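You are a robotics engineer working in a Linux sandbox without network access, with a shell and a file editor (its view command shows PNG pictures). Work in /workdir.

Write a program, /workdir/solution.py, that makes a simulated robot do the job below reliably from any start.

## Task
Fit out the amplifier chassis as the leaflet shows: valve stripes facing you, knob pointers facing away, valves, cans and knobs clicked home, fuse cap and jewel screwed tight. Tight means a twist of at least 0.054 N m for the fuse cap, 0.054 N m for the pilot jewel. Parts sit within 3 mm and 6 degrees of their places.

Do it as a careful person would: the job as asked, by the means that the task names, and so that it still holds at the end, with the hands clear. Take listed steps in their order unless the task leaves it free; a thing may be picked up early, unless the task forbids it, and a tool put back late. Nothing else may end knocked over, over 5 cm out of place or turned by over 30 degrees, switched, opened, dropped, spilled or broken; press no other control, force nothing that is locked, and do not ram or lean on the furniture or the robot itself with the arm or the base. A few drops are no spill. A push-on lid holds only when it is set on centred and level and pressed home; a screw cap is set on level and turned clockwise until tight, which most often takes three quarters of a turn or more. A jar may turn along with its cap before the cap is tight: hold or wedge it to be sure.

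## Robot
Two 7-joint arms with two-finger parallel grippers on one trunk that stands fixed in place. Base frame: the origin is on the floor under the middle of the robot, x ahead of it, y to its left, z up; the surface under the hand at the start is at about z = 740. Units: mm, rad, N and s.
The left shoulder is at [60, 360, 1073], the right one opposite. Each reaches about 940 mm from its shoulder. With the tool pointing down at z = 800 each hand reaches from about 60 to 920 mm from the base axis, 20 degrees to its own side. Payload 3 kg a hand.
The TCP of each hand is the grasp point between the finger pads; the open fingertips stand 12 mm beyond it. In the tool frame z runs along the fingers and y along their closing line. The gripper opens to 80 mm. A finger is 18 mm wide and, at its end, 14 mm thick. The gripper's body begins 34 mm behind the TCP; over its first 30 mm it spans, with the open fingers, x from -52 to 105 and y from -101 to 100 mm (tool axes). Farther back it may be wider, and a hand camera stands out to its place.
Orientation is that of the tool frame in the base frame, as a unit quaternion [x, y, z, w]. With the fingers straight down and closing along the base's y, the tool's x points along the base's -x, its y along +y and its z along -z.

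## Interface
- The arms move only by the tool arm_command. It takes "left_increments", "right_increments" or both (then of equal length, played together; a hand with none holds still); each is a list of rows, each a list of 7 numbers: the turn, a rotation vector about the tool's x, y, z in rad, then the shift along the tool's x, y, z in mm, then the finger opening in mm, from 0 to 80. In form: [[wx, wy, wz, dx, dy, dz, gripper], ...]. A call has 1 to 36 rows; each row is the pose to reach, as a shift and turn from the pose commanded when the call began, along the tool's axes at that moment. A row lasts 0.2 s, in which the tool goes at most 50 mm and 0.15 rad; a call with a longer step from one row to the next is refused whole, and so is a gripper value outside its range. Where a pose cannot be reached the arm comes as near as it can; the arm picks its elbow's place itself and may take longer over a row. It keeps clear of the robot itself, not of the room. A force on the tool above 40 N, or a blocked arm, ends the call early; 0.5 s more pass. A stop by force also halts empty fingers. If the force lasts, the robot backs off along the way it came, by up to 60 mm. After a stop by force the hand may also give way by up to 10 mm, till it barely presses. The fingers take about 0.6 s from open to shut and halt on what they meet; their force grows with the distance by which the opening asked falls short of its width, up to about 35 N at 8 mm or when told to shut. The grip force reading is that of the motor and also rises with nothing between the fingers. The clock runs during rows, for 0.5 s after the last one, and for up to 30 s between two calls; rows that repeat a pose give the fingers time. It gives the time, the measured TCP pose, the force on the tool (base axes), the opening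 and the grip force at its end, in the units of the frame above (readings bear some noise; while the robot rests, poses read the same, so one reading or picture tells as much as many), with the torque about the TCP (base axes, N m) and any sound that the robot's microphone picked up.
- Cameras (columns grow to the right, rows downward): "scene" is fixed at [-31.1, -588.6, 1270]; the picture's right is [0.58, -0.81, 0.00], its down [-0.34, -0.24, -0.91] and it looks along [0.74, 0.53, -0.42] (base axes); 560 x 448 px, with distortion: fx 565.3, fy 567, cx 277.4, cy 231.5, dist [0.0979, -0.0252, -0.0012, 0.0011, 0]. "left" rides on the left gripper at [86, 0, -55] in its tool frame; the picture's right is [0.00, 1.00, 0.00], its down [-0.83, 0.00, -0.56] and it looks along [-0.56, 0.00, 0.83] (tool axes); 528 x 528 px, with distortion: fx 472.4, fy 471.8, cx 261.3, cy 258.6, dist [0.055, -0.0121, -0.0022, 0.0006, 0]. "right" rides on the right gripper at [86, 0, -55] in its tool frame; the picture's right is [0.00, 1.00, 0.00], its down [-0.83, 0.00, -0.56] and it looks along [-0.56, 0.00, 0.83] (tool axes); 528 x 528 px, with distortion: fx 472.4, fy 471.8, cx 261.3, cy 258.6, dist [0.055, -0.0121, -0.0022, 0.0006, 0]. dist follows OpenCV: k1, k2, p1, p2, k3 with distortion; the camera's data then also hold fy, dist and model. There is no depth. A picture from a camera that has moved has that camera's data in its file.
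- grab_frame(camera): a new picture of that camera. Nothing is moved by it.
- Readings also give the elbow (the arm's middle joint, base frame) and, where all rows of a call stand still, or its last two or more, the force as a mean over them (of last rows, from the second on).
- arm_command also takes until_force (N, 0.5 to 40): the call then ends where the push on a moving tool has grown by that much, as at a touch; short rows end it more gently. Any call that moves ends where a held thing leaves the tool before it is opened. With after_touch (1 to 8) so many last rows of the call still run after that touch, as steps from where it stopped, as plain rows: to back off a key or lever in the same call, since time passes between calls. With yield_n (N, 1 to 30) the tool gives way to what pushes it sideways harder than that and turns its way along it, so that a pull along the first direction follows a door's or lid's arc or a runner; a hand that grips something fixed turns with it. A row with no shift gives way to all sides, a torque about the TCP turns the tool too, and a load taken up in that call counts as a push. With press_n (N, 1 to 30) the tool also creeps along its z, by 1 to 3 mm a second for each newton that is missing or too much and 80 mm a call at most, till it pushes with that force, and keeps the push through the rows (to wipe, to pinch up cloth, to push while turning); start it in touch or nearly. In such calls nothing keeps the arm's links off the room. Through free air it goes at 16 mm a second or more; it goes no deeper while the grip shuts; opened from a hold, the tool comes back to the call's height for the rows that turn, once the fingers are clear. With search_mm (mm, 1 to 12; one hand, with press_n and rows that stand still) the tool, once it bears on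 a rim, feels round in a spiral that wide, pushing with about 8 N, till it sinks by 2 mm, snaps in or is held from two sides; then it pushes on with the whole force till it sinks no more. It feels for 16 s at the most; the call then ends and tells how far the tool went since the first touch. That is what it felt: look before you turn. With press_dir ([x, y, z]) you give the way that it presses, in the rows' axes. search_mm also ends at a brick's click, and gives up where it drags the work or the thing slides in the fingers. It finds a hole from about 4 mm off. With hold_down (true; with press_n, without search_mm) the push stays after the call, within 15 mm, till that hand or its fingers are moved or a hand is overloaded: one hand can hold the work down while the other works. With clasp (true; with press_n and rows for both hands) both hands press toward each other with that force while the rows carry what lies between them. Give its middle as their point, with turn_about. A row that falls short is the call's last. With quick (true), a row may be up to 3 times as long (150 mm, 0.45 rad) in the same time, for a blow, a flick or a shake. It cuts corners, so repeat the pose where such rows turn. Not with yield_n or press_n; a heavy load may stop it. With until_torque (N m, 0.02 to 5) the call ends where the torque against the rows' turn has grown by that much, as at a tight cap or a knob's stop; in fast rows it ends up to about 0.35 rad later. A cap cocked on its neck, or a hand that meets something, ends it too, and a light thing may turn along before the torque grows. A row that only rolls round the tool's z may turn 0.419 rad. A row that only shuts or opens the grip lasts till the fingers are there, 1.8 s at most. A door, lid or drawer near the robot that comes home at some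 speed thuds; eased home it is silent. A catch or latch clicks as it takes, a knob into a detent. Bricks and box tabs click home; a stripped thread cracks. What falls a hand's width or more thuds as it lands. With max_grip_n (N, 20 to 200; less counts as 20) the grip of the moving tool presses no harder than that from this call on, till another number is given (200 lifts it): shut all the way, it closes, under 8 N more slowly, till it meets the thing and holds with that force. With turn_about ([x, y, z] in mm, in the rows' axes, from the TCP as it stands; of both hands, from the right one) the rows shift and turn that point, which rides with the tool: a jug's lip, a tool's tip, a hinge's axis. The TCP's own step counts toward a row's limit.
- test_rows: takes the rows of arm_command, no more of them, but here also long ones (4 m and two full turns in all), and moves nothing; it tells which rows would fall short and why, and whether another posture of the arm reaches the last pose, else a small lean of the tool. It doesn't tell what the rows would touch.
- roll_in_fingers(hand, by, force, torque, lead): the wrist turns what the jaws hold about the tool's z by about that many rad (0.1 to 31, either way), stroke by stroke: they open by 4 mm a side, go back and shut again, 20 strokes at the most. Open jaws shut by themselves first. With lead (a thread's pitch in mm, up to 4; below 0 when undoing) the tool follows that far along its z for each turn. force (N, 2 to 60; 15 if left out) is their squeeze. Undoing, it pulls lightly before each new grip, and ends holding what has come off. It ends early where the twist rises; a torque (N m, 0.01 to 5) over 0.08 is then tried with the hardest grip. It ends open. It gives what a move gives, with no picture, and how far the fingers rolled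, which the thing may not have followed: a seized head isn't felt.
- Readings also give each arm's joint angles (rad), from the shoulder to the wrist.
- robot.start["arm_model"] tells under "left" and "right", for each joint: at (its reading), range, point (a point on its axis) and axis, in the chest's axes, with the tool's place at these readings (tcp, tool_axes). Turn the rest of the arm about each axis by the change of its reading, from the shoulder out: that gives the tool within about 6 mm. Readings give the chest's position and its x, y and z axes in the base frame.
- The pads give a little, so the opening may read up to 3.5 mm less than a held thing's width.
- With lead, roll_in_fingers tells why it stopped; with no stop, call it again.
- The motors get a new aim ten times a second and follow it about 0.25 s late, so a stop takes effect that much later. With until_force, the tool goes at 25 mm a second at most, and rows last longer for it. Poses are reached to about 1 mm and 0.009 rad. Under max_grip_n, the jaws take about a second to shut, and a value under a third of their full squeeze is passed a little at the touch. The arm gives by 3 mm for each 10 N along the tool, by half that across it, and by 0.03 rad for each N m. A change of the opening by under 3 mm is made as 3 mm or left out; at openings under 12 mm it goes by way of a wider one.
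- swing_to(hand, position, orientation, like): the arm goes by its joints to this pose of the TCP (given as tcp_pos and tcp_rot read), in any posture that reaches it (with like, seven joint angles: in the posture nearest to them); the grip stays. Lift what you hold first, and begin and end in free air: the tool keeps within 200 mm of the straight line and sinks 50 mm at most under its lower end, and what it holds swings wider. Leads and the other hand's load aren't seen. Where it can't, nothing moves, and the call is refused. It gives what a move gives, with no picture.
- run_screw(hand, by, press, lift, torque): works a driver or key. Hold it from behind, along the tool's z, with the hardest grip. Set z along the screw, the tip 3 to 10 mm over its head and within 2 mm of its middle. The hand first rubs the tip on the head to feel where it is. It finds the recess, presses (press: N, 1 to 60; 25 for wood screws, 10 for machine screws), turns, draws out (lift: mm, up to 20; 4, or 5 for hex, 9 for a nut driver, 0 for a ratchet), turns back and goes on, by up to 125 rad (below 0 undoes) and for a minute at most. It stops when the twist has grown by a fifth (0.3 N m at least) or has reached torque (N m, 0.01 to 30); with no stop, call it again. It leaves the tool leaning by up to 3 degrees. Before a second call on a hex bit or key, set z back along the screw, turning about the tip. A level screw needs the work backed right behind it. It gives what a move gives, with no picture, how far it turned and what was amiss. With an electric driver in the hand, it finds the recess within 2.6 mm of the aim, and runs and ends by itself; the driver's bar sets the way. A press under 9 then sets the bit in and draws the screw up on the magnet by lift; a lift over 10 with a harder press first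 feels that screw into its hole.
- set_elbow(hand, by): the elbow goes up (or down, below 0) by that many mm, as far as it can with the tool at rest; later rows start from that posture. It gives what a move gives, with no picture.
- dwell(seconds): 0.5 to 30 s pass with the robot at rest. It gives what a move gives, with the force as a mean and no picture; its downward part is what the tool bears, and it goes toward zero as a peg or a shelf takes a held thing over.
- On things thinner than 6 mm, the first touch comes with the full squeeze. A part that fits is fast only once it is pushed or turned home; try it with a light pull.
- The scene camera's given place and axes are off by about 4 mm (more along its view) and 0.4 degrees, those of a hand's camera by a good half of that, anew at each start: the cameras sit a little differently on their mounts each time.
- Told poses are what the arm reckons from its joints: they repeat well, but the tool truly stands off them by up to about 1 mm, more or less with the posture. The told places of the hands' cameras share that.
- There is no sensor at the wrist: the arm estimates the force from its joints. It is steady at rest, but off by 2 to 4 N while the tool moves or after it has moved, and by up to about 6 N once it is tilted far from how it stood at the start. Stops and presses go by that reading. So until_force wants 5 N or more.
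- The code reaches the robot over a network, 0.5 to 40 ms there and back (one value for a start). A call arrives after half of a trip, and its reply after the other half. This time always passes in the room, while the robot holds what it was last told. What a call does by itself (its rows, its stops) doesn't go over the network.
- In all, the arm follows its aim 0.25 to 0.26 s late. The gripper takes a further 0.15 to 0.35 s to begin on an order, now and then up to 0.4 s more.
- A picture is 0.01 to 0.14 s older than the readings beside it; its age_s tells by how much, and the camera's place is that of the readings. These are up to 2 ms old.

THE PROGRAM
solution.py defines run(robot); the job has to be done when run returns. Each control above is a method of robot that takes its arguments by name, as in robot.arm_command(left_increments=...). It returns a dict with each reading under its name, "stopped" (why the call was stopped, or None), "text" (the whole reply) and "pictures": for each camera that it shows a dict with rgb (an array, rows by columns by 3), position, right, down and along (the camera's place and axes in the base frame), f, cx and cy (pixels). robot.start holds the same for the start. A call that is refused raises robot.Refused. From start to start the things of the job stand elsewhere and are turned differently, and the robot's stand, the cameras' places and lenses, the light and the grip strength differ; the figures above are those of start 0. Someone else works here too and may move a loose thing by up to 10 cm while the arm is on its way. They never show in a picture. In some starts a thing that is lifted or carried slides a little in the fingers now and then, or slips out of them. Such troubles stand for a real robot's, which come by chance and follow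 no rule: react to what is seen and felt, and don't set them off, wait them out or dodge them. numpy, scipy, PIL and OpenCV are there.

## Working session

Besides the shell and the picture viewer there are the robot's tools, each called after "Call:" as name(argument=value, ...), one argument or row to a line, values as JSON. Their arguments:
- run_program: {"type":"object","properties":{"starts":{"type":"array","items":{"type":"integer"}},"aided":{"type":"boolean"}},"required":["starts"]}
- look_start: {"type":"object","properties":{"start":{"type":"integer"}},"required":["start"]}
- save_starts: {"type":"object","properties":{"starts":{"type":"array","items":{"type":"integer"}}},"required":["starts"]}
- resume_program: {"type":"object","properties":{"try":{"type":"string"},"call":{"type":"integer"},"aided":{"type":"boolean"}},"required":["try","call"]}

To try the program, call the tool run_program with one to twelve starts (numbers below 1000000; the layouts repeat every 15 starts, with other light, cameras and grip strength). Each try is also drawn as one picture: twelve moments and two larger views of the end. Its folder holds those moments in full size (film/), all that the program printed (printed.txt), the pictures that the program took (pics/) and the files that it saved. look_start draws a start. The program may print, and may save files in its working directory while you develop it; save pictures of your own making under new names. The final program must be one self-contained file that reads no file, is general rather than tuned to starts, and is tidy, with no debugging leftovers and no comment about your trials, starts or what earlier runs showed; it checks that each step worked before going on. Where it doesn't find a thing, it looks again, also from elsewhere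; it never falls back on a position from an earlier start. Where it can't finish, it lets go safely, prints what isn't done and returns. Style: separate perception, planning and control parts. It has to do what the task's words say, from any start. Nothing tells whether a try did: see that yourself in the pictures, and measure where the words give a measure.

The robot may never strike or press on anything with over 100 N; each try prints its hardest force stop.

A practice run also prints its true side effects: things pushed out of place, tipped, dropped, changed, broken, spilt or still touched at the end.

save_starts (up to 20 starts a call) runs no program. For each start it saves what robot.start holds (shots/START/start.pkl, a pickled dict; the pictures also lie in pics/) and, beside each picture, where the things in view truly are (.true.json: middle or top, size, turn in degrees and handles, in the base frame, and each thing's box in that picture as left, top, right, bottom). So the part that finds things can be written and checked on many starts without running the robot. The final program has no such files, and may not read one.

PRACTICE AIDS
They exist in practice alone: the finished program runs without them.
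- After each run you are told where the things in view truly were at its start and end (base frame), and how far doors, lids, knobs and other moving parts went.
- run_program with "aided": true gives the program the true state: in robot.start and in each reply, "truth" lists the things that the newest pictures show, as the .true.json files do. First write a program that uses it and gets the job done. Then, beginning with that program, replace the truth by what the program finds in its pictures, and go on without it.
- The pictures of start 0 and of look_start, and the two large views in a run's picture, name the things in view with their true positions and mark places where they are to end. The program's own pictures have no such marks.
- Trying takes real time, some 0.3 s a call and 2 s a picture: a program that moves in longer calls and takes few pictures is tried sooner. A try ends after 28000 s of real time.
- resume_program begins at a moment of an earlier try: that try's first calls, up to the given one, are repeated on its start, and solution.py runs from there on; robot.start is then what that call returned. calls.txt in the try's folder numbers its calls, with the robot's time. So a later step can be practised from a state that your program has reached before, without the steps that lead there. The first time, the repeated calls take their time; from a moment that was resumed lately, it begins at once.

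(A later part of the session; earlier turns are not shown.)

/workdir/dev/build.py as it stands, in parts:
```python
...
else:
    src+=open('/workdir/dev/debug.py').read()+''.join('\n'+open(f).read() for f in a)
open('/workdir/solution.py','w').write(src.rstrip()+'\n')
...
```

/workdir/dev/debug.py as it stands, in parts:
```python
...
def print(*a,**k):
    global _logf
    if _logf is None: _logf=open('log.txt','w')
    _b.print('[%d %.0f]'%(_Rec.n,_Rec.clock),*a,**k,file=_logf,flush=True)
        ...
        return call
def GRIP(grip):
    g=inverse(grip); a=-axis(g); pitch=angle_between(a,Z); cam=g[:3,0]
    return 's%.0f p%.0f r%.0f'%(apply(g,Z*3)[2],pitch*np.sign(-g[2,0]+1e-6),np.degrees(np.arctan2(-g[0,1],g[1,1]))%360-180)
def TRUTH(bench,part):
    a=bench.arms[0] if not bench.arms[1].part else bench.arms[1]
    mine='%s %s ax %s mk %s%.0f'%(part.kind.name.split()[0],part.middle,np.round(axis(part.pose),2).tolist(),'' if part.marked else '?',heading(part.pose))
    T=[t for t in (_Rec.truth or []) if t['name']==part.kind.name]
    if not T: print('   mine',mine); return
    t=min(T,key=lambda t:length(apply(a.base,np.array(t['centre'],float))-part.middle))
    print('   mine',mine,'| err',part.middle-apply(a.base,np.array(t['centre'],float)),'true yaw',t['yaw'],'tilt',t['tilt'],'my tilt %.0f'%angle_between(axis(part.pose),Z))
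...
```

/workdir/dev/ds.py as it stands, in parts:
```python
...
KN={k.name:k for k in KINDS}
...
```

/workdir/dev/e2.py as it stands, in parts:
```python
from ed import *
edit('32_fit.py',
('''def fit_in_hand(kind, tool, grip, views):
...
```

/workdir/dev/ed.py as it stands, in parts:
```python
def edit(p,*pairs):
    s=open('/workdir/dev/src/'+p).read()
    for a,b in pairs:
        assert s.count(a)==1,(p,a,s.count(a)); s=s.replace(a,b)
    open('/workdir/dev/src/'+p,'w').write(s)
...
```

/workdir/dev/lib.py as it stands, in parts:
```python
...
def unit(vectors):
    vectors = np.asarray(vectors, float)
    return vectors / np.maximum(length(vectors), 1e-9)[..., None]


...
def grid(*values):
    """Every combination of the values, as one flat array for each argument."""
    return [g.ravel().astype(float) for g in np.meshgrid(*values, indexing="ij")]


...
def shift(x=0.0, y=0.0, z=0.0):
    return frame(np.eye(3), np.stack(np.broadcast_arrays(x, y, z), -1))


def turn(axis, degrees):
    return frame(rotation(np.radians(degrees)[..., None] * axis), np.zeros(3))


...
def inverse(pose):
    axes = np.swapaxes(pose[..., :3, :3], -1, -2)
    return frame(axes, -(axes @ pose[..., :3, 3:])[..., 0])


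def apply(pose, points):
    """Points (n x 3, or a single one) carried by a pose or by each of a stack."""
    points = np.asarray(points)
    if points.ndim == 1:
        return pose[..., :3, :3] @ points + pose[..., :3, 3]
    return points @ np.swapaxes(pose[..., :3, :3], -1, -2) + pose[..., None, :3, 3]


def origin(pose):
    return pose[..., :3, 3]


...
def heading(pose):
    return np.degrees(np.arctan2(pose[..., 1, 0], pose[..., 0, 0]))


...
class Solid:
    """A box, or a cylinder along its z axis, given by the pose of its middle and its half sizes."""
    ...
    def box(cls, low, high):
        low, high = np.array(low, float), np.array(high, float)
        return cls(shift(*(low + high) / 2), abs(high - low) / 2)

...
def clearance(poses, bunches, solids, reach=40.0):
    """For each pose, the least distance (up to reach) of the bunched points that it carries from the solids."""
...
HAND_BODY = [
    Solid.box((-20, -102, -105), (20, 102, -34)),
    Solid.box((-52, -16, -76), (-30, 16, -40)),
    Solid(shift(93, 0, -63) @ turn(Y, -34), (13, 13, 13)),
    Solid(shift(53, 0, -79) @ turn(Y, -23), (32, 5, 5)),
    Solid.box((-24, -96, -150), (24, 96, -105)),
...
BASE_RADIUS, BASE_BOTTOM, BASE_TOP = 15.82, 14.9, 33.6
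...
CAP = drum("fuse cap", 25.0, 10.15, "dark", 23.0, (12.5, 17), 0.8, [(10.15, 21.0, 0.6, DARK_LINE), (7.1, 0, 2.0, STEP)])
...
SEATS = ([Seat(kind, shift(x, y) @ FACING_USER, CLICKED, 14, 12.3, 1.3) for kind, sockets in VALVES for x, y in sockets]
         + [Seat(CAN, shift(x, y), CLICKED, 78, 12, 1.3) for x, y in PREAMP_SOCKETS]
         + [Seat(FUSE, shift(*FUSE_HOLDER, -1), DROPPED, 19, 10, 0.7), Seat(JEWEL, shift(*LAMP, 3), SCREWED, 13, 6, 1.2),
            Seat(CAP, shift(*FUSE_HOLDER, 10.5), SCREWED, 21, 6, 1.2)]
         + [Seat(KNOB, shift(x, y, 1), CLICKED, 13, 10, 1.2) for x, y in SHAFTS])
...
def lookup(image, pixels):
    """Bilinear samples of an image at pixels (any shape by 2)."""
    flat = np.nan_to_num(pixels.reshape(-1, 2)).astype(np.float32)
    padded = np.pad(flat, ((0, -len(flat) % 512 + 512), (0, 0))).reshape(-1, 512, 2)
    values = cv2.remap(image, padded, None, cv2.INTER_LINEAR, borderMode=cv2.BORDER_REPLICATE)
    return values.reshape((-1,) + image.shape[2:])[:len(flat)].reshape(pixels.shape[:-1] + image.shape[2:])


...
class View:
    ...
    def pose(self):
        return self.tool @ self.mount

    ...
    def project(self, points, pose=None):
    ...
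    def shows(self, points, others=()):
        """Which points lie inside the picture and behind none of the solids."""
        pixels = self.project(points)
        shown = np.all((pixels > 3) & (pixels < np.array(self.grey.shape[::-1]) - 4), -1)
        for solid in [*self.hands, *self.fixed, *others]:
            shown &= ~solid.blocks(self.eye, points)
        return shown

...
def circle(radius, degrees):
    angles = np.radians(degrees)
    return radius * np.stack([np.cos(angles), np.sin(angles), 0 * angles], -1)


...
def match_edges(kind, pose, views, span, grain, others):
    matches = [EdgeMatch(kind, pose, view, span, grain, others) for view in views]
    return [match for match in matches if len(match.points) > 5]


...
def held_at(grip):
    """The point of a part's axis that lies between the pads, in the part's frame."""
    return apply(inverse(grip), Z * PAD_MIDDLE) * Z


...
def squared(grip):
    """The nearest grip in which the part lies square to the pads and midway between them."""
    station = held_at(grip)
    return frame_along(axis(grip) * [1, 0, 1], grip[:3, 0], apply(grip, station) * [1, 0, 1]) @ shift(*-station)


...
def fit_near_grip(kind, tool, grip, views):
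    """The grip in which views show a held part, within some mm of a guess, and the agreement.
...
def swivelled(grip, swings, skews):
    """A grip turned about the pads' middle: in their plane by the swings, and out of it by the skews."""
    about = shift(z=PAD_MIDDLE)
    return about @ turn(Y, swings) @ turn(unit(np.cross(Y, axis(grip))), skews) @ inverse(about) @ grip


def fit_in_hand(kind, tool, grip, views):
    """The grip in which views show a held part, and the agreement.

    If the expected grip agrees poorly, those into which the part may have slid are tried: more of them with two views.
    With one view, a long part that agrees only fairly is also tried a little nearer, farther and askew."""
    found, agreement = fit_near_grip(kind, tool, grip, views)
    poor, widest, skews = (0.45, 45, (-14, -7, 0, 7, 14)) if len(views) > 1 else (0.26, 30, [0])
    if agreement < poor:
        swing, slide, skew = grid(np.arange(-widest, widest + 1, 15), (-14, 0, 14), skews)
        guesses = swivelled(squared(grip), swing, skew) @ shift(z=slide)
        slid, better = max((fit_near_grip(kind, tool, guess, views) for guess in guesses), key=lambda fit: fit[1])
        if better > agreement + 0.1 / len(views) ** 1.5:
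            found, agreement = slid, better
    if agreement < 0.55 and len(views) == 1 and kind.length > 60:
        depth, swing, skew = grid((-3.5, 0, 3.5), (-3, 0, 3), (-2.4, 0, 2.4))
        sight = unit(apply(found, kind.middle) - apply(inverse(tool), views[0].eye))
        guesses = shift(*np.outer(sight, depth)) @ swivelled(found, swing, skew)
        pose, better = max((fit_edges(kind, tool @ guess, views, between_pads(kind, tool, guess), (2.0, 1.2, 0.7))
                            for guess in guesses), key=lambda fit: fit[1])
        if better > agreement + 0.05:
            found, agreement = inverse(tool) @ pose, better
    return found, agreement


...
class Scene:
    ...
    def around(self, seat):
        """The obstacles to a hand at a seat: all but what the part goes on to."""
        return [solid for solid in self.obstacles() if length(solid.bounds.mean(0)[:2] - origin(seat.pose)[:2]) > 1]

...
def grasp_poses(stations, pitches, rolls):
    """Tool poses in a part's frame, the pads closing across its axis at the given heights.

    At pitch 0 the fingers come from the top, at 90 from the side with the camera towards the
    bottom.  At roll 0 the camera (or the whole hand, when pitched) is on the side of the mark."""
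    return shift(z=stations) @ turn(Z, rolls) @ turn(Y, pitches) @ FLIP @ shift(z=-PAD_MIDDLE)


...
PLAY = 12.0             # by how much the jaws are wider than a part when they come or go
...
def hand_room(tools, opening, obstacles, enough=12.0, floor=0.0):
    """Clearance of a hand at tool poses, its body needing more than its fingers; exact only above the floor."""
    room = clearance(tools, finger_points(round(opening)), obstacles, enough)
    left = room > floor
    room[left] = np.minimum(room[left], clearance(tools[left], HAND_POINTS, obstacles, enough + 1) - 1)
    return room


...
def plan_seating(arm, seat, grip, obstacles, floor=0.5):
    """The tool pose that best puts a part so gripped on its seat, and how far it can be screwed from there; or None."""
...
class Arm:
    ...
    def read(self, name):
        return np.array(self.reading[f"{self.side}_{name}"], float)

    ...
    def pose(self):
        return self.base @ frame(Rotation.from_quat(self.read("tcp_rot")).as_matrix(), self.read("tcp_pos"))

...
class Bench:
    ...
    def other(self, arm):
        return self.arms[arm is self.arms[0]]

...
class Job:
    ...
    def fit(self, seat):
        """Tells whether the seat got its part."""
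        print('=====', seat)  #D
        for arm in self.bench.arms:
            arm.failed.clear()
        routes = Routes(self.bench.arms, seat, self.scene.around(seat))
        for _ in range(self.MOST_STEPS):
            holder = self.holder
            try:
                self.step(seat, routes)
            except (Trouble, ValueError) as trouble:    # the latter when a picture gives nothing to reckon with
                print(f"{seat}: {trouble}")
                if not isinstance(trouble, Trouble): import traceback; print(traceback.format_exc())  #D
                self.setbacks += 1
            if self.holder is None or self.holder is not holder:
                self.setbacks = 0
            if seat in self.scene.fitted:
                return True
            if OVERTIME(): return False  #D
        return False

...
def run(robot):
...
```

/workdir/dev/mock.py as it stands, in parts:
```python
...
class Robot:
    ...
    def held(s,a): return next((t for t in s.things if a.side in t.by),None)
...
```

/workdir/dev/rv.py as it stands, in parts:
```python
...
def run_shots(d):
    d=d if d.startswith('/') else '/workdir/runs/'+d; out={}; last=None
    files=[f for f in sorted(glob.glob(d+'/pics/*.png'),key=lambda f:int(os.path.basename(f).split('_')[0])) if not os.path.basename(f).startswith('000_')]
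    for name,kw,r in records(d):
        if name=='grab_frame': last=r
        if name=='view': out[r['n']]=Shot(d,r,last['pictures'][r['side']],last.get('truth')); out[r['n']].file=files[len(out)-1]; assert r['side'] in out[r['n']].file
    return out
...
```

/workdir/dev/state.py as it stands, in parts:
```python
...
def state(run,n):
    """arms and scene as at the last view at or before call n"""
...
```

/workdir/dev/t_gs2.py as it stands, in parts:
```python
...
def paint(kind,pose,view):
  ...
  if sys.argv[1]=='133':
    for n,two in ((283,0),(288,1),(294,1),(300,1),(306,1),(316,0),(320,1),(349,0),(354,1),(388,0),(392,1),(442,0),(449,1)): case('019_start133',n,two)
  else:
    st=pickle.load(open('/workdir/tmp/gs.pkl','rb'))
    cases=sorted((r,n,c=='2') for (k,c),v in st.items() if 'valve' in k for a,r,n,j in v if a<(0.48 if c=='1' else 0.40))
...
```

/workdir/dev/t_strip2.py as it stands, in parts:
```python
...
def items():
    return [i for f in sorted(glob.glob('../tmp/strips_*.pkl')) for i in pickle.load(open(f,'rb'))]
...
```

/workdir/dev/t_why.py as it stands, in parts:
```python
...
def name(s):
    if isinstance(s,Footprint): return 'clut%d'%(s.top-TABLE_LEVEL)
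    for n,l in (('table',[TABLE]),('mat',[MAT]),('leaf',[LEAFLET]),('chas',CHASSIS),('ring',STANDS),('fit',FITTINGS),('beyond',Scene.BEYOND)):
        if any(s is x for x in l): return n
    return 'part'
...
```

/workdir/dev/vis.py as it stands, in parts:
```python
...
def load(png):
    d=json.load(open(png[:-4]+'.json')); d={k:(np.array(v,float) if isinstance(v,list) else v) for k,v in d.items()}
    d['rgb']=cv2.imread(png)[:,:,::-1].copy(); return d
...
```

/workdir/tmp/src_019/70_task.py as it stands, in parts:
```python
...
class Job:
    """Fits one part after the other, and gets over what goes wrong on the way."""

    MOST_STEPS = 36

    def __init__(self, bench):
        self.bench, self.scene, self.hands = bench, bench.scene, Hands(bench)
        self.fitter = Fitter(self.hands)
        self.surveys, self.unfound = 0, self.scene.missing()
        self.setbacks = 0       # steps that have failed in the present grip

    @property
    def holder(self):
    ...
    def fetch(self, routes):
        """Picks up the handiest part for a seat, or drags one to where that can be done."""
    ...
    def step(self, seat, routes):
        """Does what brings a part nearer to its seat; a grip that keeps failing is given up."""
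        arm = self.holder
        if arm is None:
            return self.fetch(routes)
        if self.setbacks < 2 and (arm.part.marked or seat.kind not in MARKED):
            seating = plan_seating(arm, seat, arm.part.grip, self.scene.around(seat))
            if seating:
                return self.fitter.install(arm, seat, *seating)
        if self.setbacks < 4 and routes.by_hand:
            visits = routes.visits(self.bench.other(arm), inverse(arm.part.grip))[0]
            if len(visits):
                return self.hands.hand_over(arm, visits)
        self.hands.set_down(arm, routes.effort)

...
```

```bash
cd /workdir/dev; cat src/44_moves.py src/50_control.py; cat rv.py state.py
```

```text
# =============================================================================
# Planning: lifting, dragging and setting down
# =============================================================================

def inset(points, level):
    """How far points lie inside the outline of what has its top at this level."""
    support = min(SUPPORTS, key=lambda solid: abs(origin(solid.pose)[2] + solid.half[2] - level))
    return (support.half[:2] - abs(points - origin(support.pose))[..., :2]).min(-1)


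def plan_lift(arm, obstacles):
    """The way up for a part just taken: straight, but out from under what overhangs it and in from the table's edge."""
    part, (distances, headings, heights) = arm.part, grid((0, 20, 40, 70), np.arange(0, 360, 30), (7, 22))
    keep = ((distances > 0) | (headings == 0)) & ((heights > 20) | ~stands(part.pose) | (part.kind.family == "small"))
    asides, out = circle(distances[keep, None], headings[keep]), heights[keep, None] * Z
    corners = np.stack([0 * out, out, asides + out + 8 * Z, asides + 70 * Z], 1)
    ways = shift(*np.moveaxis(corners, -1, 0)) @ arm.pose
    legs = blend(ways[:, 1:3, None], ways[:, 2:, None], np.linspace(0, 1, 11))
    hand, load = hand_points(part.kind.width), apply(part.grip, part.kind.points)
    hand_gap, load_gap, overhead = (clearance(legs.reshape(-1, 4, 4), points, solids, 10).reshape(legs.shape[:3])
                                    for points, solids in ((hand, obstacles), (load, obstacles), (np.r_[hand, load], [LEAFLET])))
    squeeze = np.maximum(4 - overhead[:, 1].min(1), 0) + sum(np.maximum(min(room[0, 0, 0] - 1, enough) - room.min((1, 2)), 0)
                                                             for room, enough in ((hand_gap, 6), (load_gap, 4)))
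    brink = np.maximum(TABLE_EDGE + 100 - (part.middle + asides)[:, 0], 0)
    order = np.argsort(length(asides) / 25 + out[:, 2] / 50 + 3 * squeeze + brink / 10)
    return next((ways[i] for i in order if arm.chain.follow(np.concatenate([ways[i, :1], *legs[i]]), arm.joints) is not None), ways[0])


def free_drags(part, obstacles):
    """Moves (along and across its axis) that a part can make on the ground, the shortest first, and their frame."""
    about = frame_along(Z, axis(part.pose), part.middle)
    distances, level, moves = np.arange(0.0, 170.0, 4.0), ground_level(part.middle), []
    for direction in circle(1, np.add.outer((0, 180), (0, -7, 7, -15, 15, -30, 30, -60, 60, 90)).ravel()):
        steps = distances[:, None] * (about[:3, :3] @ direction)
        room = clearance(shift(*(steps + 2.5 * Z).T) @ part.pose, part.kind.points, obstacles, 5)
        inside = inset(part.middle + steps, level)
        free = np.logical_and.accumulate((room > min(room[0], 0) - 1.5) & (inside > min(inside[0], 18) - 1))
        moves += [distances[i] * direction for i in (3, 5, 8, 11, 15, 20, 26, 33, 42) if free[i]]
    return sorted(moves, key=lambda move: length(move * [1, 1.6, 0])), about


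def plan_drag(arms, part, obstacles):
    """How to drag a part with the shut fingers to where it can be picked: an arm and tool poses, or None.

    Across its axis the part rolls, and goes half as far as the fingers: so it is moved only a little at a time."""
    moves, about = free_drags(part, obstacles)
    best_cost, best = np.inf, None
    for move in moves:
        cost = length(move) / 25
        if cost > best_cost - 1.5:
            break
        cost += clear_grasps(Part(part.kind, shift(*about[:3, :3] @ move) @ part.pose), obstacles)[2].min(initial=np.inf)
        if cost < best_cost:
            whole = move * min(1, 13 / max(abs(move[1]), 1e-6))
            strokes = (plan_drag_stroke(arms, part, about, share * whole, obstacles) for share in (1, 0.6, 0.3) if share * length(whole) > 9)
            stroke = next(filter(None, strokes), None)
            best_cost, best = (cost, stroke) if stroke else (best_cost, best)
    return best


def plan_drag_stroke(arms, part, about, move, obstacles):
    """The arm that best drags a part by this move, and its poses at the start and at the end; or None."""
    shares = np.array([0, -0.25, 0.25, *(part.kind is FUSE) * [-0.45, 0.45, -0.6, 0.6]])
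    offset, yaw, lean = grid(shares * part.kind.length, np.arange(0, 360, 15), (0, -20, 20))
    spots = apply(part.pose, part.kind.middle + offset[:, None] * Z) + Z * part.kind.width / 2 - about[:3, 1] * move[1] / 2
    starts = shift(*spots.T) @ turn(Z, yaw) @ turn(Y, lean) @ FLIP @ shift(z=-12)
    travel = about[:3, :3] @ (move * [1, 2, 0])
    room = np.min([hand_room(shift(*travel * done) @ starts, 0, obstacles) for done in np.linspace(0, 1, 5)], 0)
    cost = 12 / np.maximum(room, 0.1) + abs(offset) / 15 + abs(lean) / 20
    best_cost, best, starts, cost = np.inf, None, starts[room > 2], cost[room > 2]
    for arm in arms if len(starts) else ():
        total = cost + postures(arm, starts, obstacles, shift(z=STANDOFF) @ starts, shift(*travel) @ starts)[1]
        if total.min() < best_cost:
            best_cost, best = total.min(), (arm, starts[total.argmin()], shift(*travel) @ starts[total.argmin()])
    return best


def resting_poses(part, obstacles):
    """Ways to leave the held part, the handiest first: upright if the grip allows it, lying, or with one end raised.

    Each is a stack of poses in the open, with their costs."""
    kind, tool = part.kind, inverse(part.grip)
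    others = [solid for solid in obstacles if solid not in (TABLE, MAT)]
    spots = np.stack(grid(np.arange(-140, 221, 20), np.arange(-340, 341, 20), [MAT_LEVEL]), -1)
    spots = spots[cloud_clearance(spots[:, None] + 12 * Z, others, 50) > kind.width / 2 + 12]
    yaws = turn(Z, np.arange(0, 360, 30))

    def spread(attitude):
        poses = (shift(*spots.T)[:, None] @ yaws @ attitude).reshape(-1, 4, 4)
        room = np.minimum(clearance(poses, kind.points, others, 70), inset(apply(poses, [0 * Z, kind.length * Z]), MAT_LEVEL).min(1) + 5)
        return poses[room > 12], 40 / room[room > 12]

    for _, attitude in upright_attitudes(kind, tool):
        holders = holder_poses(kind)
        if len(holders):
            holders = holders[clearance(shift(z=18) @ holders, kind.points, obstacles) > 1]
            yield (holders[:, None] @ yaws).reshape(-1, 4, 4), np.zeros(len(yaws) * len(holders))
        else:
            yield spread(attitude)
    for _, attitude in lying_attitudes(kind, tool):
        yield spread(attitude)


def plan_set_down(arm, arms, obstacles, effort):
    """The pose at which the held part is best left to be picked up again (if effort is given), or None."""
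    part, others = arm.part, [solid for solid in obstacles if solid not in (TABLE, MAT)]
    for poses, costs in resting_poses(part, obstacles):
        tools = poses @ inverse(part.grip)
        clear = clearance(tools, HAND_POINTS, [TABLE, MAT], 6) > 3
        clear[clear] = clearance(tools[clear], finger_points(round(part.kind.width + PLAY)), [MAT], 2) > -4
        clear[clear] = approach_room(tools[clear], part.kind.width + PLAY, others, floor=5) > 5
        if clear.any():
            poses, tools = poses[clear], tools[clear]
            costs = costs[clear] + postures(arm, tools, obstacles, shift(z=STANDOFF) @ tools, tools @ shift(z=-STANDOFF))[1]
            if np.isfinite(costs).any():
                return best_to_pick(part, poses, costs, arms, obstacles, effort) if effort else poses[costs.argmin()]
    return None


def best_to_pick(part, poses, costs, arms, obstacles, effort):
    """Of some cheap and unlike poses for a part, the one from which it is best picked up again."""
    best_cost, best = np.inf, None
    for _ in range(12):
        i = costs.argmin()
        if not np.isfinite(costs[i]) or best_cost < 4:
            break
        pick = plan_pick(arms, Part(part.kind, poses[i], marked=part.marked), obstacles, effort)
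        total = pick.cost + 2 * pick.effort if pick else 50
        if total < best_cost:
            best_cost, best = total, poses[i]
        distances, angles = gap(poses[i], poses)
        costs = np.where(angles < 50, costs + np.where(distances < 120, np.inf, 3), costs)
    return best


# =============================================================================
# Control: one arm
# =============================================================================

class Trouble(Exception):
    """A step did not work out."""


class Lost(Trouble):
    """A part is not where it was thought to be."""


class Arm:
    """One arm with its gripper and camera."""

    MOST_ROWS = 36
    GIVE = 0.35         # mm by which the arm gives way to each newton along the tool

    def __init__(self, robot, side):
        self.robot, self.side, self.reading = robot, side, robot.start
        self.base, self.jaws, self.mount, self.mat_tone = np.eye(4), WIDE_OPEN, CAMERA, None
        self.chain, self.part, self.sounds = None, None, []
        self.failed = []        # poses at which steps for the present seat have gone wrong
        self.stalls = 0         # tries to park it since that last worked
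        self.reckon_from(np.eye(4))

    def reckon_from(self, place):
        """Makes this pose the origin of all poses that the arm takes and tells."""
        start = self.robot.start
        self.base = inverse(place) @ self.base
        chest = frame(np.array(start["chest axes"], float).T, start["chest position"])
        self.chain = Chain(start["arm_model"][self.side], self.base @ chest)

    def read(self, name):
        return np.array(self.reading[f"{self.side}_{name}"], float)

    @property
    def pose(self):
        return self.base @ frame(Rotation.from_quat(self.read("tcp_rot")).as_matrix(), self.read("tcp_pos"))

    @property
    def joints(self):
        return self.read("joint angles")

    @property
    def opening(self):
        return float(self.read("opening"))

    @property
    def force(self):
        return self.base[:3, :3] @ self.read("force")

    def send(self, control, **arguments):
        try:
            self.reading = control(**arguments)
        except self.robot.Refused as refusal:
            raise Trouble(f"a move of the {self.side} arm was refused: {refusal}") from refusal
        self.sounds += [line for line in self.reading["text"].splitlines() if line.startswith("heard")]
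        if self.part and not self.jaws and (not self.grips(self.part.kind) or "left the tool" in (self.reading["stopped"] or "")):
            kind, self.part = self.part.kind, None
            self.set_jaws(kind.width + PLAY)
            raise Lost(f"the {kind.name} left the {self.side} hand")

    def grips(self, kind):
        """Whether the shut jaws stand as far apart as a part of this kind is wide."""
        return max(kind.width - 8, 2.0) < self.opening < (np.hypot(kind.width, kind.length) if kind.family == "small" else kind.width + 4)

    def raise_elbow(self):
        """Brings the elbow, which strays as the hand moves about, back to its highest place."""
        highest = self.chain.solve(self.pose[None], self.joints, rewind=False)[0][0]
        rise = np.diff(self.chain.forward(np.array([self.joints, highest]))[1][:, 3, 2])[0]
        if rise > 8:
            before, t0 = self.pose, self.reading.get("clock", 0)  #D
            self.send(self.robot.set_elbow, hand=self.side, by=float(rise + 5))
            print('elbow', self.side, 'rise %.0f' % rise, 'off', np.round(self.joints - highest, 2).tolist(), 'moved', np.round(gap(before, self.pose), 2).tolist())  #D

    def command(self, poses, **options):
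        """Sends one row for each pose; tells whether all of them ran."""
        for first in range(0, len(poses), self.MOST_ROWS):
            chunk = poses[first:first + self.MOST_ROWS]
            steps = inverse(self.pose) @ chunk
            rows = np.c_[rotation_vector(steps), origin(steps), np.full(len(chunk), self.jaws)]
            self.send(self.robot.arm_command, **{f"{self.side}_increments": rows.tolist()}, **options)
            distance, angle = gap(chunk[-1], self.pose)
            if self.reading["stopped"] or distance > 12 or angle > 4:
                return False
        return True

    def follow(self, path, speed=40.0, turn_speed=7.0, **options):
        """Goes through the poses of a path after its first, which is about where the tool is."""
        return self.command(paced(np.r_[[self.pose], path[1:]], speed, turn_speed), **options)

    def move(self, goal, speed=40.0, turn_speed=7.0, **options):
        return self.follow(np.array([self.pose, goal]), speed, turn_speed, **options)

    def reach(self, goal, speed=15.0, within=0.25):
        """Moves to a pose in free air, and trims what is left over."""
        for _ in range(3):
            distance, angle = gap(self.pose, goal)
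            if (distance < within and angle < within) or not self.move(goal, speed, 5.0):
                break
        return gap(self.pose, goal)[0] < 2.5

    def feel(self, goal, force, speed=5.0):
        """Moves towards a pose until something is in the way, and tells how far short of it that was."""
        for _ in range(4):
            before = gap(self.pose, goal)[0]
            if self.move(goal, speed, until_force=force) or before - gap(self.pose, goal)[0] < 1.0:
                break
        return gap(self.pose, goal)[0]

    def swing_to(self, goal):
        """Goes to a pose by the joints, into about the posture of the start."""
        goal = inverse(self.base) @ goal
        self.send(self.robot.swing_to, hand=self.side, position=origin(goal).tolist(),
                  orientation=Rotation.from_matrix(goal[:3, :3]).as_quat().tolist(), like=self.chain.home.tolist())

    def stay(self, rows=1, **options):
        return self.command(np.array([self.pose] * rows), **options)

    def set_jaws(self, opening, **options):
        self.jaws = float(min(opening, WIDE_OPEN))
        self.stay(**options)

    def press(self, force, path=None, **options):
        """Pushes straight down, standing or along a path, and then takes the load off again."""
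        self.command(np.array([self.pose] * 8) if path is None else path, press_n=force, press_dir=(-self.pose[2, :3]).tolist(), **options)
        print('   pressing', self.force, np.round(self.read("wrist_torque"), 2).tolist())  #D
        self.move(shift(z=self.GIVE * np.clip(self.force[2], 0, force)) @ self.pose, 2.5, until_force=5)

    def resists_twist(self, torque):
        """Whether what is between the fingers holds against this clockwise twist; the jaws end open."""
        self.send(self.robot.roll_in_fingers, hand=self.side, by=0.15, force=20, torque=torque, lead=THREAD_PITCH)
        return "twist" in (self.reading["stopped"] or "")

    def picture(self):
        return self.robot.grab_frame(camera=self.side)["pictures"][self.side]
from ds import *
import json,functools
class Shot:
    def __init__(s,d,meta,pic,truth): s.__dict__.update(meta); s.dir=d; s.pic=pic; s.truth=truth or []
    def view(s):
        p=dict(s.pic); p['rgb']=cv2.imread(s.file)[:,:,::-1].copy()
        hands=[f.at(s.tool) for f in fingers(s.opening)]+hand_solids(*s.other)
        return View(p,s.tool,s.mount,hands,CHASSIS,s.mat_tone)
    def true(s,name,near):
        T=[t for t in s.truth if t['name']==name]
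        if not T: return None
        t=dict(min(T,key=lambda t:length(apply(s.base,np.array(t['centre'],float))-near))); t['c']=apply(s.base,np.array(t['centre'],float))
        C=[c for c in s.truth if c['name']=='amplifier chassis']
        if C: t['cc']=apply(turn(Z,heading(s.base)),np.array(t['centre'])-C[0]['centre'])+[-2,0,6]
        return t
@functools.cache
def run_shots(d):
    d=d if d.startswith('/') else '/workdir/runs/'+d; out={}; last=None
    files=[f for f in sorted(glob.glob(d+'/pics/*.png'),key=lambda f:int(os.path.basename(f).split('_')[0])) if not os.path.basename(f).startswith('000_')]
    for name,kw,r in records(d):
        if name=='grab_frame': last=r
        if name=='view': out[r['n']]=Shot(d,r,last['pictures'][r['side']],last.get('truth')); out[r['n']].file=files[len(out)-1]; assert r['side'] in out[r['n']].file
    return out
def draw(v,kind,pose,size=528,col=(0,255,0),mark=True):
    im=(255*(np.clip(v.rgb,0,255)/255)**0.75).astype(np.uint8).copy()
    if pose is not None:
        P=apply(pose,contour(kind,apply(inverse(pose),v.eye))[0])
        for u in v.project(P)[v.shows(P)]: cv2.circle(im,(int(u[0]+.5),int(u[1]+.5)),1,col,-1)
        if mark:
            u=v.project(apply(pose,np.array([17,0,12.]) if kind.family=='valve' else np.array([13,0,18.]))); cv2.circle(im,(int(u[0]),int(u[1])),4,(255,0,255),1)
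    return cv2.resize(im,(size,size),interpolation=cv2.INTER_AREA)
def label(im,t): cv2.putText(im,str(t),(4,14),0,0.45,(255,255,0),1); return im
if __name__=='__main__':
    import sys
    size=int(sys.argv[1]); cols=int(sys.argv[2]); ims=[]
    for a in sys.argv[3:]:
        if 'start' in a: S=run_shots(a); continue
        s=S[int(a)]; v=s.view(); k=p=None
        if s.held: k=KN[s.held[0][1]]; p=s.held[0][3]@s.held[0][2]
        ims.append(label(draw(v,k,p,size),f'{a} {s.side}'))
    save('/workdir/tmp/m.png',tile(ims,cols))
from rv import *
import types
def state(run,n):
    """arms and scene as at the last view at or before call n"""
    R=records('/workdir/runs/'+run); r=types.SimpleNamespace(start=R[0][2]); b=Bench(r); S=run_shots(run); k=0; last=None
    for name,kw,d in R[1:]:
        if 'refused' in d: continue
        k+=1
        if name=='arm_command':
            last=d
            for a in b.arms:
                if a.side+'_increments' in kw: a.jaws=kw[a.side+'_increments'][-1][6]
        if k==n: break
    s=S[max(m for m in S if m<=n)]
    for a in b.arms:
        own=S[max(m for m in S if m<=max(n,60) and S[m].side==a.side)]
        a.reading=last; a.reckon_from(inverse(own.base)); a.mount=own.mount; a.mat_tone=own.mat_tone
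        for side,name,grip,pose in s.held:
            if side==a.side: a.part=Part(KN[name],a.pose@grip,grip,True)
    b.scene=Scene(); b.scene.loose=[Part(KN[k],p) for k,p in s.loose]; b.scene.fitted={SEATS[i]:Part(SEATS[i].kind,SEATS[i].pose) for i in s.fitted}
    return b
def oname(s):
    if isinstance(s,Footprint): return 'clut%d'%(s.top-TABLE_LEVEL)
    for n,l in (('table',[TABLE]),('mat',[MAT]),('leaf',[LEAFLET]),('chas',CHASSIS),('ring',STANDS),('fit',FITTINGS),('beyond',Scene.BEYOND)):
        if any(s is x for x in l): return n
    return 'solid%s'%origin(s.pose).round().tolist()
```

```bash
cd /workdir/dev; cat > /tmp/e1.py <<'EOF'
from ed import *
edit('32_fit.py',
('''def fit_in_hand(kind, tool, grip, views):
    """The grip in which views show a held part, and the agreement.

    If the expected grip agrees poorly, those into which the part may have slid are tried: more of them with two views.
    With one view, a long part that agrees only fairly is also tried a little nearer, farther and askew."""
''','''# For the base of each valve: which tone tells it from the glass, from what value on, and how gradually.
BASE_TINTS = {"dark": (0, -0.55, -0.2), "red": (1, 0.55, 0.15), "orange": (2, 0.35, 0.12)}


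def base_colour(kind, poses, views):
    """For each pose of a valve: how much of its base shows the colour of a base, less how much of its crown does."""
    channel, limit, spread = BASE_TINTS[kind.paint[0][3]]
    heights, angles = grid(np.linspace(0.1, 0.9, 5), np.arange(0, 360, 15))
    bands = ((BASE_BOTTOM, BASE_TOP, BASE_RADIUS, 1, -1), (kind.length - 16, kind.length - 5, 13, -1, 0))
    total = np.zeros(len(poses))
    for view, (low, high, radius, sign, least) in itertools.product(views, bands):
        spots = circle(radius, angles) + (low + heights * (high - low))[:, None] * Z
        facing = np.maximum(np.sum(unit(apply(inverse(poses), view.eye)[:, None] - spots) * circle(1, angles), -1), 0)
        tones = lookup(view.tones, view.project(apply(poses, spots))) - view.mat_tone
        alike = np.clip((tones[..., channel] - limit) / spread, least, 1)
        total += sign * np.sum(facing * view.shows(apply(poses, spots)) * alike, 1) / 38
    return total


def support(kind, pose, agreement, views):
    """How much more the views show of a valve at this pose than they would by chance."""
    edges = sum(match.expected.sum() for match in match_edges(kind, pose, views, 0.7, 0.14, ()))
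    return (agreement - 0.27) * edges + 25 * base_colour(kind, pose[None], views)[0]


def fit_swung_valve(kind, tool, grip, agreement, views):
    """Of all the ways in which a valve can hang between the pads, one that is clearly likelier than this grip, or else this."""
    swing, station = grid(np.arange(0, 360, 15), np.arange(7, kind.length - 4, 11))
    guesses = swivelled(squared(grip), swing, 0 * swing) @ shift(z=held_at(grip)[2] - station)
    guesses = guesses[clearance(guesses, kind.points, HAND_BODY[:4], 10) > -6]
    gains = base_colour(kind, tool @ guesses, views) - base_colour(kind, (tool @ grip)[None], views)
    fits = [fit_near_grip(kind, tool, guesses[i], views) for i in np.argsort(-gains)[:30] if gains[i] > 0.1]
    supports = [support(kind, tool @ fit[0], fit[1], views) for fit in fits]
    if fits: print('swung', len(fits), 'gain %.0f' % (max(supports) - support(kind, tool @ grip, agreement, views)))  #D
    if fits and max(supports) > support(kind, tool @ grip, agreement, views) + 18:
        return fits[np.argmax(supports)]
    return grip, agreement


def fit_in_hand(kind, tool, grip, views):
    """The grip in which views show a held part, and the agreement.

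    If the expected grip agrees poorly, those into which the part may have slid are tried: more of them with two views.
    With one view, a long part that agrees only fairly is also tried a little nearer, farther and askew."""
'''),
('''    if agreement < 0.55 and len(views) == 1 and kind.length > 60:
''','''    if agreement < 0.5 and kind.family == "valve":
        found, agreement = fit_swung_valve(kind, tool, found, agreement, views)
    if agreement < 0.55 and len(views) == 1 and kind.length > 60:
'''))
EOF
PYTHONPATH=. python3 /tmp/e1.py; python3 build.py lib
cat > t_gs3.py <<'EOF'
from rv import *
import sys,time,pickle
import lib as L
src=open('debug.py').read(); exec(src[src.index('def GRIP'):src.index('def TRUTH')])
def case(run,n,two):
    S=run_shots(run); s=S[n-1 if two else n]
    views=[s.view()]+([S[n].view()] if two else [])
    k=KN[s.held[0][1]]; g=s.held[0][2]; tool=s.held[0][3]
    keep=L.fit_swung_valve; L.fit_swung_valve=lambda k,t,g,a,v:(g,a)
    g0,a0=fit_in_hand(k,tool,g,views); L.fit_swung_valve=keep
    t=time.process_time(); g1,a1=keep(k,tool,g0,a0,views); t=time.process_time()-t
    print(run[-3:],n,k.name[:5],len(views),'local %.2f %-14s'%(a0,GRIP(g0)),'| -> %.2f %-14s'%(a1,GRIP(g1)) if g1 is not g0 else '', '%.1fs'%t,flush=True)
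if sys.argv[1]=='133':
    for n,two in ((283,0),(288,1),(294,1),(300,1),(306,1),(316,0),(320,1),(349,0),(354,1),(388,0),(392,1),(442,0),(449,1)): case('019_start133',n,two)
else:
    st=pickle.load(open('/workdir/tmp/gs.pkl','rb'))
    cases=sorted((r,n,c=='2') for (k,c),v in st.items() if 'valve' in k for a,r,n,j in v if a<(0.5 if c=='1' else 0.45))
    print(len(cases))
    for r,n,two in cases[int(sys.argv[1])::int(sys.argv[2])]:
        case(r,n,two)
EOF
head -5 ds.py; OMP_NUM_THREADS=1 python3 t_gs3.py 133
```

```text
from lib import *; from rec import *
def dataset(st):
    d=pickle.load(open(f'/workdir/tmp/set{st}.pkl','rb')); C=np.eye(4); V=[]
    for t in d['truth']: t['c']=apply(inverse(d['left']['C']),np.array(t['centre']))
    for side in ('right','left'):
swung 14 gain 19
133 283 recti 1 local 0.43 s42 p-61 r0    | -> 0.36 s19 p-173 r0   0.6s
swung 9 gain 50
133 288 recti 2 local 0.29 s38 p-59 r0    | -> 0.39 s15 p-161 r0   0.6s
swung 7 gain 65
133 294 recti 2 local 0.37 s50 p-45 r-24  | -> 0.52 s14 p-161 r-24 0.5s
swung 30 gain 60
133 300 recti 2 local 0.34 s57 p0 r-24    | -> 0.44 s14 p-160 r-24 1.5s
swung 30 gain 19
133 306 recti 2 local 0.34 s59 p1 r3      | -> 0.31 s19 p-173 r3   1.7s
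swung 30 gain 13
133 316 recti 1 local 0.31 s26 p93 r0      0.9s
swung 10 gain -0
133 320 recti 2 local 0.34 s47 p125 r-179  0.7s
swung 30 gain 36
133 349 recti 1 local 0.43 s62 p-8 r25    | -> 0.49 s28 p176 r25   1.3s
swung 30 gain 76
133 354 recti 2 local 0.38 s65 p-3 r-147  | -> 0.44 s27 p177 r-147 1.5s
swung 30 gain 5
133 388 recti 1 local 0.44 s32 p91 r0      0.9s
swung 30 gain 23
133 392 recti 2 local 0.41 s32 p102 r-179 | -> 0.43 s66 p-89 r-179 1.5s
swung 30 gain 38
133 442 recti 1 local 0.46 s74 p5 r25     | -> 0.51 s15 p-176 r25  1.2s
swung 30 gain 70
133 449 recti 2 local 0.37 s77 p4 r-180   | -> 0.41 s16 p-176 r-180 1.6s
```

```bash
cd /workdir/dev; export OMP_NUM_THREADS=1; (timeout 550 python3 t_gs3.py 0 2 > /tmp/g0.txt 2>&1 &); timeout 550 python3 t_gs3.py 1 2 > /tmp/g1.txt 2>&1; sleep 5; head -1 /tmp/g0.txt; cat /tmp/g0.txt /tmp/g1.txt | grep -c local; cat /tmp/g0.txt /tmp/g1.txt | grep -B1 -e '->' | grep -v '^--' | grep -v '^133' | grep -B1 -e '->'; cat /tmp/g0.txt /tmp/g1.txt | grep gain | awk '{print $4}' | sort -n | tr '\n' ' '
```

```text
108
108
-38 -33 -29 -29 -25 -25 -24 -23 -23 -21 -20 -19 -18 -18 -17 -17 -16 -15 -15 -14 -13 -13 -12 -12 -11 -10 -9 -9 -9 -9 -9 -7 -7 -7 -6 -6 -6 -6 -6 -5 -5 -5 -5 -5 -4 -4 -4 -3 -3 -2 -1 -1 -1 -0 -0 0 0 1 1 1 3 3 4 4 6 6 6 7 9 10 10 10 11 12 13 17 
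```

```bash
cd /workdir/dev; cat > /tmp/e2.py <<'EOF'
from ed import *
edit('70_task.py',
('''    MOST_STEPS = 36
''','''    MOST_STEPS = 60         # for one seat
    MOST_PASSES = 10        # from hand to hand, before a part is put down and picked up afresh
'''),
('''        self.setbacks = 0       # steps that have failed in the present grip
''','''        self.setbacks = 0       # steps that have failed in the present grip
        self.passes = 0         # handovers begun since the last pick
'''),
('''        if arm is None:
            return self.fetch(routes)
''','''        if arm is None:
            self.passes = 0
            return self.fetch(routes)
'''),
('''        if self.setbacks < 4 and routes.by_hand:
            visits = routes.visits(self.bench.other(arm), inverse(arm.part.grip))[0]
            if len(visits):
''','''        if self.setbacks < 4 and routes.by_hand and self.passes % (self.MOST_PASSES + 1) < self.MOST_PASSES:
            visits = routes.visits(self.bench.other(arm), inverse(arm.part.grip))[0]
            if len(visits):
                self.passes += 1
'''),
)
EOF
cat t_139b.py | head -50; bash lg.sh 019 139 139 all | grep -n -A40 'fuse cap at' | cut -c1-200 | head -70
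```

```text
from rv import *
import re
np.set_printoptions(precision=1,suppress=True,linewidth=200)
for d in sorted(glob.glob('/workdir/runs/01[2-79]*')):
    L=open(d+'/log.txt').read()
    m=re.search(r'\[(\d+) \d+\] ===== fuse cap(.*?)\[(\d+) \d+\] SEATED fuse cap',L,re.S)
    if not m: continue
    ends=[int(x) for x in re.findall(r'\[(\d+) \d+\] stroke from',m.group(2))]
    if not ends: continue
    k=0; rows=[]; base={}
    for name,kw,r in records(d)[1:]:
        if name=='view': base[r['side']]=r['base']
        if 'refused' in r: continue
        k+=1
        if ends[0]<k<=ends[-1] and name=='arm_command':
            side='right' if 'right_increments' in kw else 'left'; inc=np.array(kw[side+'_increments'])
            if len(inc)>3 and inc[-1,6]>20:
                pose=base[side]@frame(Rotation.from_quat(r[side+'_tcp_rot']).as_matrix(),r[side+'_tcp_pos'])
                c=clearance(pose[None],finger_points(28),CHASSIS)[0]
                rows.append((heading(pose),c,r[side+'_opening'],length(np.array(r[side+'_force'])),*origin(pose),*(100*axis(pose)[:2])))
    if not rows: continue
    R=np.array(rows); i=R[:,3].argmax()
    print(d[-12:],side[0],len(ends),'yaw %.0f minclear %.1f minop %.1f maxF %.1f medF %.1f'%(R[0,0],R[:,1].min(),R[:,2].min(),R[:,3].max(),np.median(R[:,3])),'pos',R[-2:,4:7].mean(0),'tilt',R[0,7:])awk: fatal: cannot open file `/workdir/runs/019/log.txt' for reading: No such file or directory
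```

```bash
cd /workdir/dev; cat > /tmp/e2.py <<'EOF'
from ed import *
edit('70_task.py',
('''    MOST_STEPS = 36
''','''    MOST_STEPS = 60         # for one seat
    MOST_PASSES = 11        # from hand to hand, before a part is put down and picked up afresh
'''),
('''        self.setbacks = 0       # steps that have failed in the present grip
''','''        self.setbacks = 0       # steps that have failed in the present grip; when all means have failed, the count begins anew
        self.passes = 0         # changes of grip that have been tried since the last pick
'''),
('''        if arm is None:
            return self.fetch(routes)
''','''        if arm is None:
            self.passes = 0
            return self.fetch(routes)
'''),
('''        if self.setbacks < 4 and routes.by_hand:
''','''        self.passes += 1
        if self.setbacks < 4 and routes.by_hand and self.passes % self.MOST_PASSES:
'''),
('''                self.setbacks += 1
''','''                self.setbacks = (self.setbacks + 1) % 6
'''),
)
EOF
PYTHONPATH=. python3 /tmp/e2.py; python3 build.py lib; cat lg.sh; ls /workdir/runs | tail -12
cat > t_cap.py <<'EOF'
from state import *
import lib as L
import sys
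np.set_printoptions(precision=1,suppress=True,linewidth=200)
seat=SEATS[11]
for run in sys.argv[1:]:
    S=run_shots(run)
    n=next(n for n in S if 10 in S[n].fitted)
    b=state(run,n)
    print(run,'chassis yaw %.0f'%-heading(b.arms[0].base),origin(inverse(b.arms[0].base)))
    for top in (55,60):
        obs=[s for s in b.scene.around(seat)]+([Solid.box((33,-130,0),(91,-180,top))] if top>55 else [])
        for arm in b.arms:
            out=[]
            for p in (-10,-6,-3,0,3,6,10):
                g=grasp_poses(np.array([CAP.crown]),np.array([float(p)]),np.zeros(1))[0]
                r=plan_seating(arm,seat,inverse(g),obs,2 if p==0 else 0.5)
                out.append('%d:%s'%(p,'-' if r is None else '%.0f/%d'%(heading(r[0]),r[1])))
            print('  ',top,arm.side,' '.join(out))
EOF
OMP_NUM_THREADS=1 python3 t_cap.py 019_start139 019_start132 019_start134 019_start137
```

```text
# log lines of a run between two call numbers: bash lg.sh 012_start103 100 120 [all]
awk -v lo=$2 -v hi=$3 '{n=substr($1,2)+0} n>=lo && n<=hi' /workdir/runs/$1/log.txt | { if [ -z "$4" ]; then grep -v "   mine"; else cat; fi; } | uniq -f2 | sed 's/np.float64//g' | cut -c1-170 | head -${5:-60}
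017_start131
018_start131
019_start132
019_start133
019_start134
019_start135
019_start136
019_start137
019_start138
019_start139
019_start140
019_start141
019_start139 chassis yaw -2 [612.2  36.6 805.2]
   55 right -10:- -6:-80/60 -3:-75/60 0:-85/60 3:-90/60 6:-95/60 10:-125/30
   55 left -10:- -6:-120/30 -3:-120/30 0:-125/30 3:-125/30 6:-125/30 10:-125/30
   60 right -10:- -6:- -3:-120/30 0:-125/30 3:-125/30 6:-125/30 10:-125/30
   60 left -10:- -6:- -3:-120/30 0:-125/30 3:-125/30 6:-125/30 10:-125/30
019_start132 chassis yaw 0 [700.4 -24.7 805. ]
   55 right -10:- -6:-80/60 -3:-75/60 0:-85/60 3:-90/60 6:-95/60 10:-125/30
   55 left -10:- -6:- -3:- 0:- 3:- 6:- 10:-
   60 right -10:- -6:- -3:-120/30 0:-125/30 3:-125/30 6:-125/30 10:-125/30
   60 left -10:- -6:- -3:- 0:- 3:- 6:- 10:-
019_start134 chassis yaw 0 [500.5 -25.5 805.5]
   55 right -10:- -6:-80/60 -3:-75/60 0:-80/60 3:-90/60 6:-95/60 10:-125/30
   55 left -10:- -6:-120/30 -3:-120/30 0:-125/30 3:-125/30 6:-125/30 10:-130/30
   60 right -10:- -6:- -3:-120/30 0:-125/30 3:-125/30 6:-125/30 10:-125/30
   60 left -10:- -6:- -3:-120/30 0:-125/30 3:-125/30 6:-125/30 10:-130/30
019_start137 chassis yaw -0 [600.   75.  804.8]
   55 right -10:- -6:-80/60 -3:-75/60 0:-85/60 3:-90/60 6:-95/60 10:-125/30
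   55 left -10:- -6:-120/30 -3:-120/30 0:-125/30 3:-125/30 6:-125/30 10:-125/30
   60 right -10:- -6:- -3:-120/30 0:-125/30 3:-125/30 6:-125/30 10:-125/30
   60 left -10:- -6:- -3:-120/30 0:-125/30 3:-125/30 6:-125/30 10:-125/30
```

```bash
cd /workdir/dev; cat > t_cap2.py <<'EOF'
from state import *
import sys
np.set_printoptions(precision=1,suppress=True,linewidth=220)
run='019_start139'
S=run_shots(run)
for si,fi in ((11,10),(10,9)):
    seat=SEATS[si]
    n=next(n for n in S if fi in S[n].fitted)
    b=state(run,n); obs=b.scene.around(seat)
    yaws=np.arange(0,-360,-10.)
    print(seat); print('    ',' '.join('%4d'%y for y in yaws))
    for p in (-10,-6,-3,0,3,6,10):
        g=grasp_poses(np.array([seat.kind.crown]),np.array([float(p)]),np.zeros(1))[0]
        t0=seat.pose@g; tools=seat.pose@turn(Z,yaws-heading(t0))@g
        print('%4d'%p,' '.join('%4.1f'%r if r>0 else '   .' for r in hand_room(tools,seat.kind.width+PLAY,obs,8)),[None if r is None else (round(heading(r[0])),r[1]) for r in [plan_seating(a,seat,inverse(g),obs) for a in b.arms]])
EOF
OMP_NUM_THREADS=1 python3 t_cap2.py
```

```text
fuse cap at (-10, -150)
        0  -10  -20  -30  -40  -50  -60  -70  -80  -90 -100 -110 -120 -130 -140 -150 -160 -170 -180 -190 -200 -210 -220 -230 -240 -250 -260 -270 -280 -290 -300 -310 -320 -330 -340 -350
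 -10    .    .    .    .    .    .    .    .  2.2  0.5  0.5  0.5  0.5  0.5  0.5  0.8    .    .    .    .    .    .    .    .    .  0.5  0.5  0.5  0.5  2.3  0.2    .    .    .  1.6    . [None, None]
  -6    .    .    .    .    .    .    .    .  3.2  2.2  2.2  2.2  2.2  2.2  2.2  4.8    .    .    .    .    .    .    .    .    .  2.2  0.3  0.3  0.3  3.3    .    .    .    .    .    . [(-80, 60), (-120, 30)]
  -3    .    .    .    .    .    .    .    .  3.0  3.3  2.7  2.6  3.0  3.4  3.4  7.3    .    .    .    .    .    .    .    .    .  2.0    .    .    .  3.3    .    .    .    .    .    . [(-75, 60), (-120, 30)]
   0    .    .    .    .    .    .    .    .  2.9  3.8  2.9  2.9  3.8  4.5  4.5  8.0    .    .    .    .    .    .    .    .    .    .    .    .    .  2.6    .    .    .    .    .    . [(-85, 60), (-125, 30)]
   3    .    .    .    .    .    .    .  2.0  2.7  3.3  3.0  3.3  4.4  5.0  5.8  8.0    .    .    .    .    .    .    .    .    .    .    .    .    .  2.1    .    .    .    .    .    . [(-90, 60), (-125, 30)]
   6    .    .    .    .    .    .    .  2.2  2.2  2.2  2.2  3.3  4.4  5.6  7.2  8.0    .    .    .    .    .    .    .    .    .    .    .    .    .  1.8    .    .    .    .    .    . [(-95, 60), (-125, 30)]
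  10    .    .    .    .    .    .    .  0.5  0.5  0.5  0.5  2.3  4.6  6.9  8.0  8.0  1.6    .    .    .    .    .    .    .    .    .    .    .    .  0.5    .    .    .    .    .    . [(-125, 30), (-125, 30)]
pilot jewel at (-72, -150)
        0  -10  -20  -30  -40  -50  -60  -70  -80  -90 -100 -110 -120 -130 -140 -150 -160 -170 -180 -190 -200 -210 -220 -230 -240 -250 -260 -270 -280 -290 -300 -310 -320 -330 -340 -350
 -10  5.8  5.8    .    .    .    .  0.8  4.2  1.2  2.0    .    .  2.6  5.8  5.8  5.8  5.8  5.8  5.8    .    .    .    .  2.4  5.8    .    .  2.0  1.2  3.6  5.6  5.0  5.8  5.8  5.8  5.8 [(-125, 60), (75, 90)]
  -6  6.3  6.3    .    .    .    .  5.7  2.7  0.8  2.0    .  0.0  3.8  6.3  6.3  6.3  6.3  6.3  6.3  0.4    .    .    .    .  6.3  0.0    .  2.0  0.8  2.1  0.1    .  5.2  6.3  6.3  6.3 [(-125, 60), (-125, 60)]
  -3  6.7  6.7    .    .    .    .  6.7  2.0  0.4  2.0    .  0.7  5.1  6.7  6.7  6.7  6.7  6.7  6.7  4.2    .    .    .    .  6.7  0.7    .  2.0  0.4    .    .    .  2.4  6.7  6.7  6.7 [(-125, 60), (-130, 60)]
   0  7.2  7.2    .    .    .    .  7.2  1.3  0.1  2.0  0.1  1.3  6.6  7.2  7.2  7.2  7.2  7.2  7.2  7.2    .    .    .    .  7.2  1.3  0.1  2.0  0.1    .    .    .  1.8  7.2  7.2  7.2 [(-130, 60), (-130, 60)]
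   3  5.7  4.2    .    .    .    .  6.7  0.7    .  2.0  0.4  2.0  6.7  6.7  6.7  6.7  6.7  6.7  6.7  6.7    .    .    .    .  6.7  2.0  0.4  2.0    .    .    .    .  1.8  6.7  6.7  5.1 [(-130, 60), (-130, 60)]
   6  3.0  0.4    .    .    .    .  6.3  0.0    .  2.0  0.8  2.7  6.3  6.3  6.3  6.3  6.3  6.3  6.3  6.3    .    .    .    .  5.7  2.7  0.8  2.0    .    .    .    .  1.8  6.3  5.0  2.3 [(-130, 60), (-130, 60)]
  10    .    .    .    .    .  2.4  5.8    .    .  2.0  1.2  3.6  5.8  5.8  5.8  5.8  5.8  5.8  5.8  5.8    .    .    .    .  0.8  4.2  1.2  2.0    .    .    .    .  1.8  5.8  1.3    . [(-105, 90), (-135, 60)]
```

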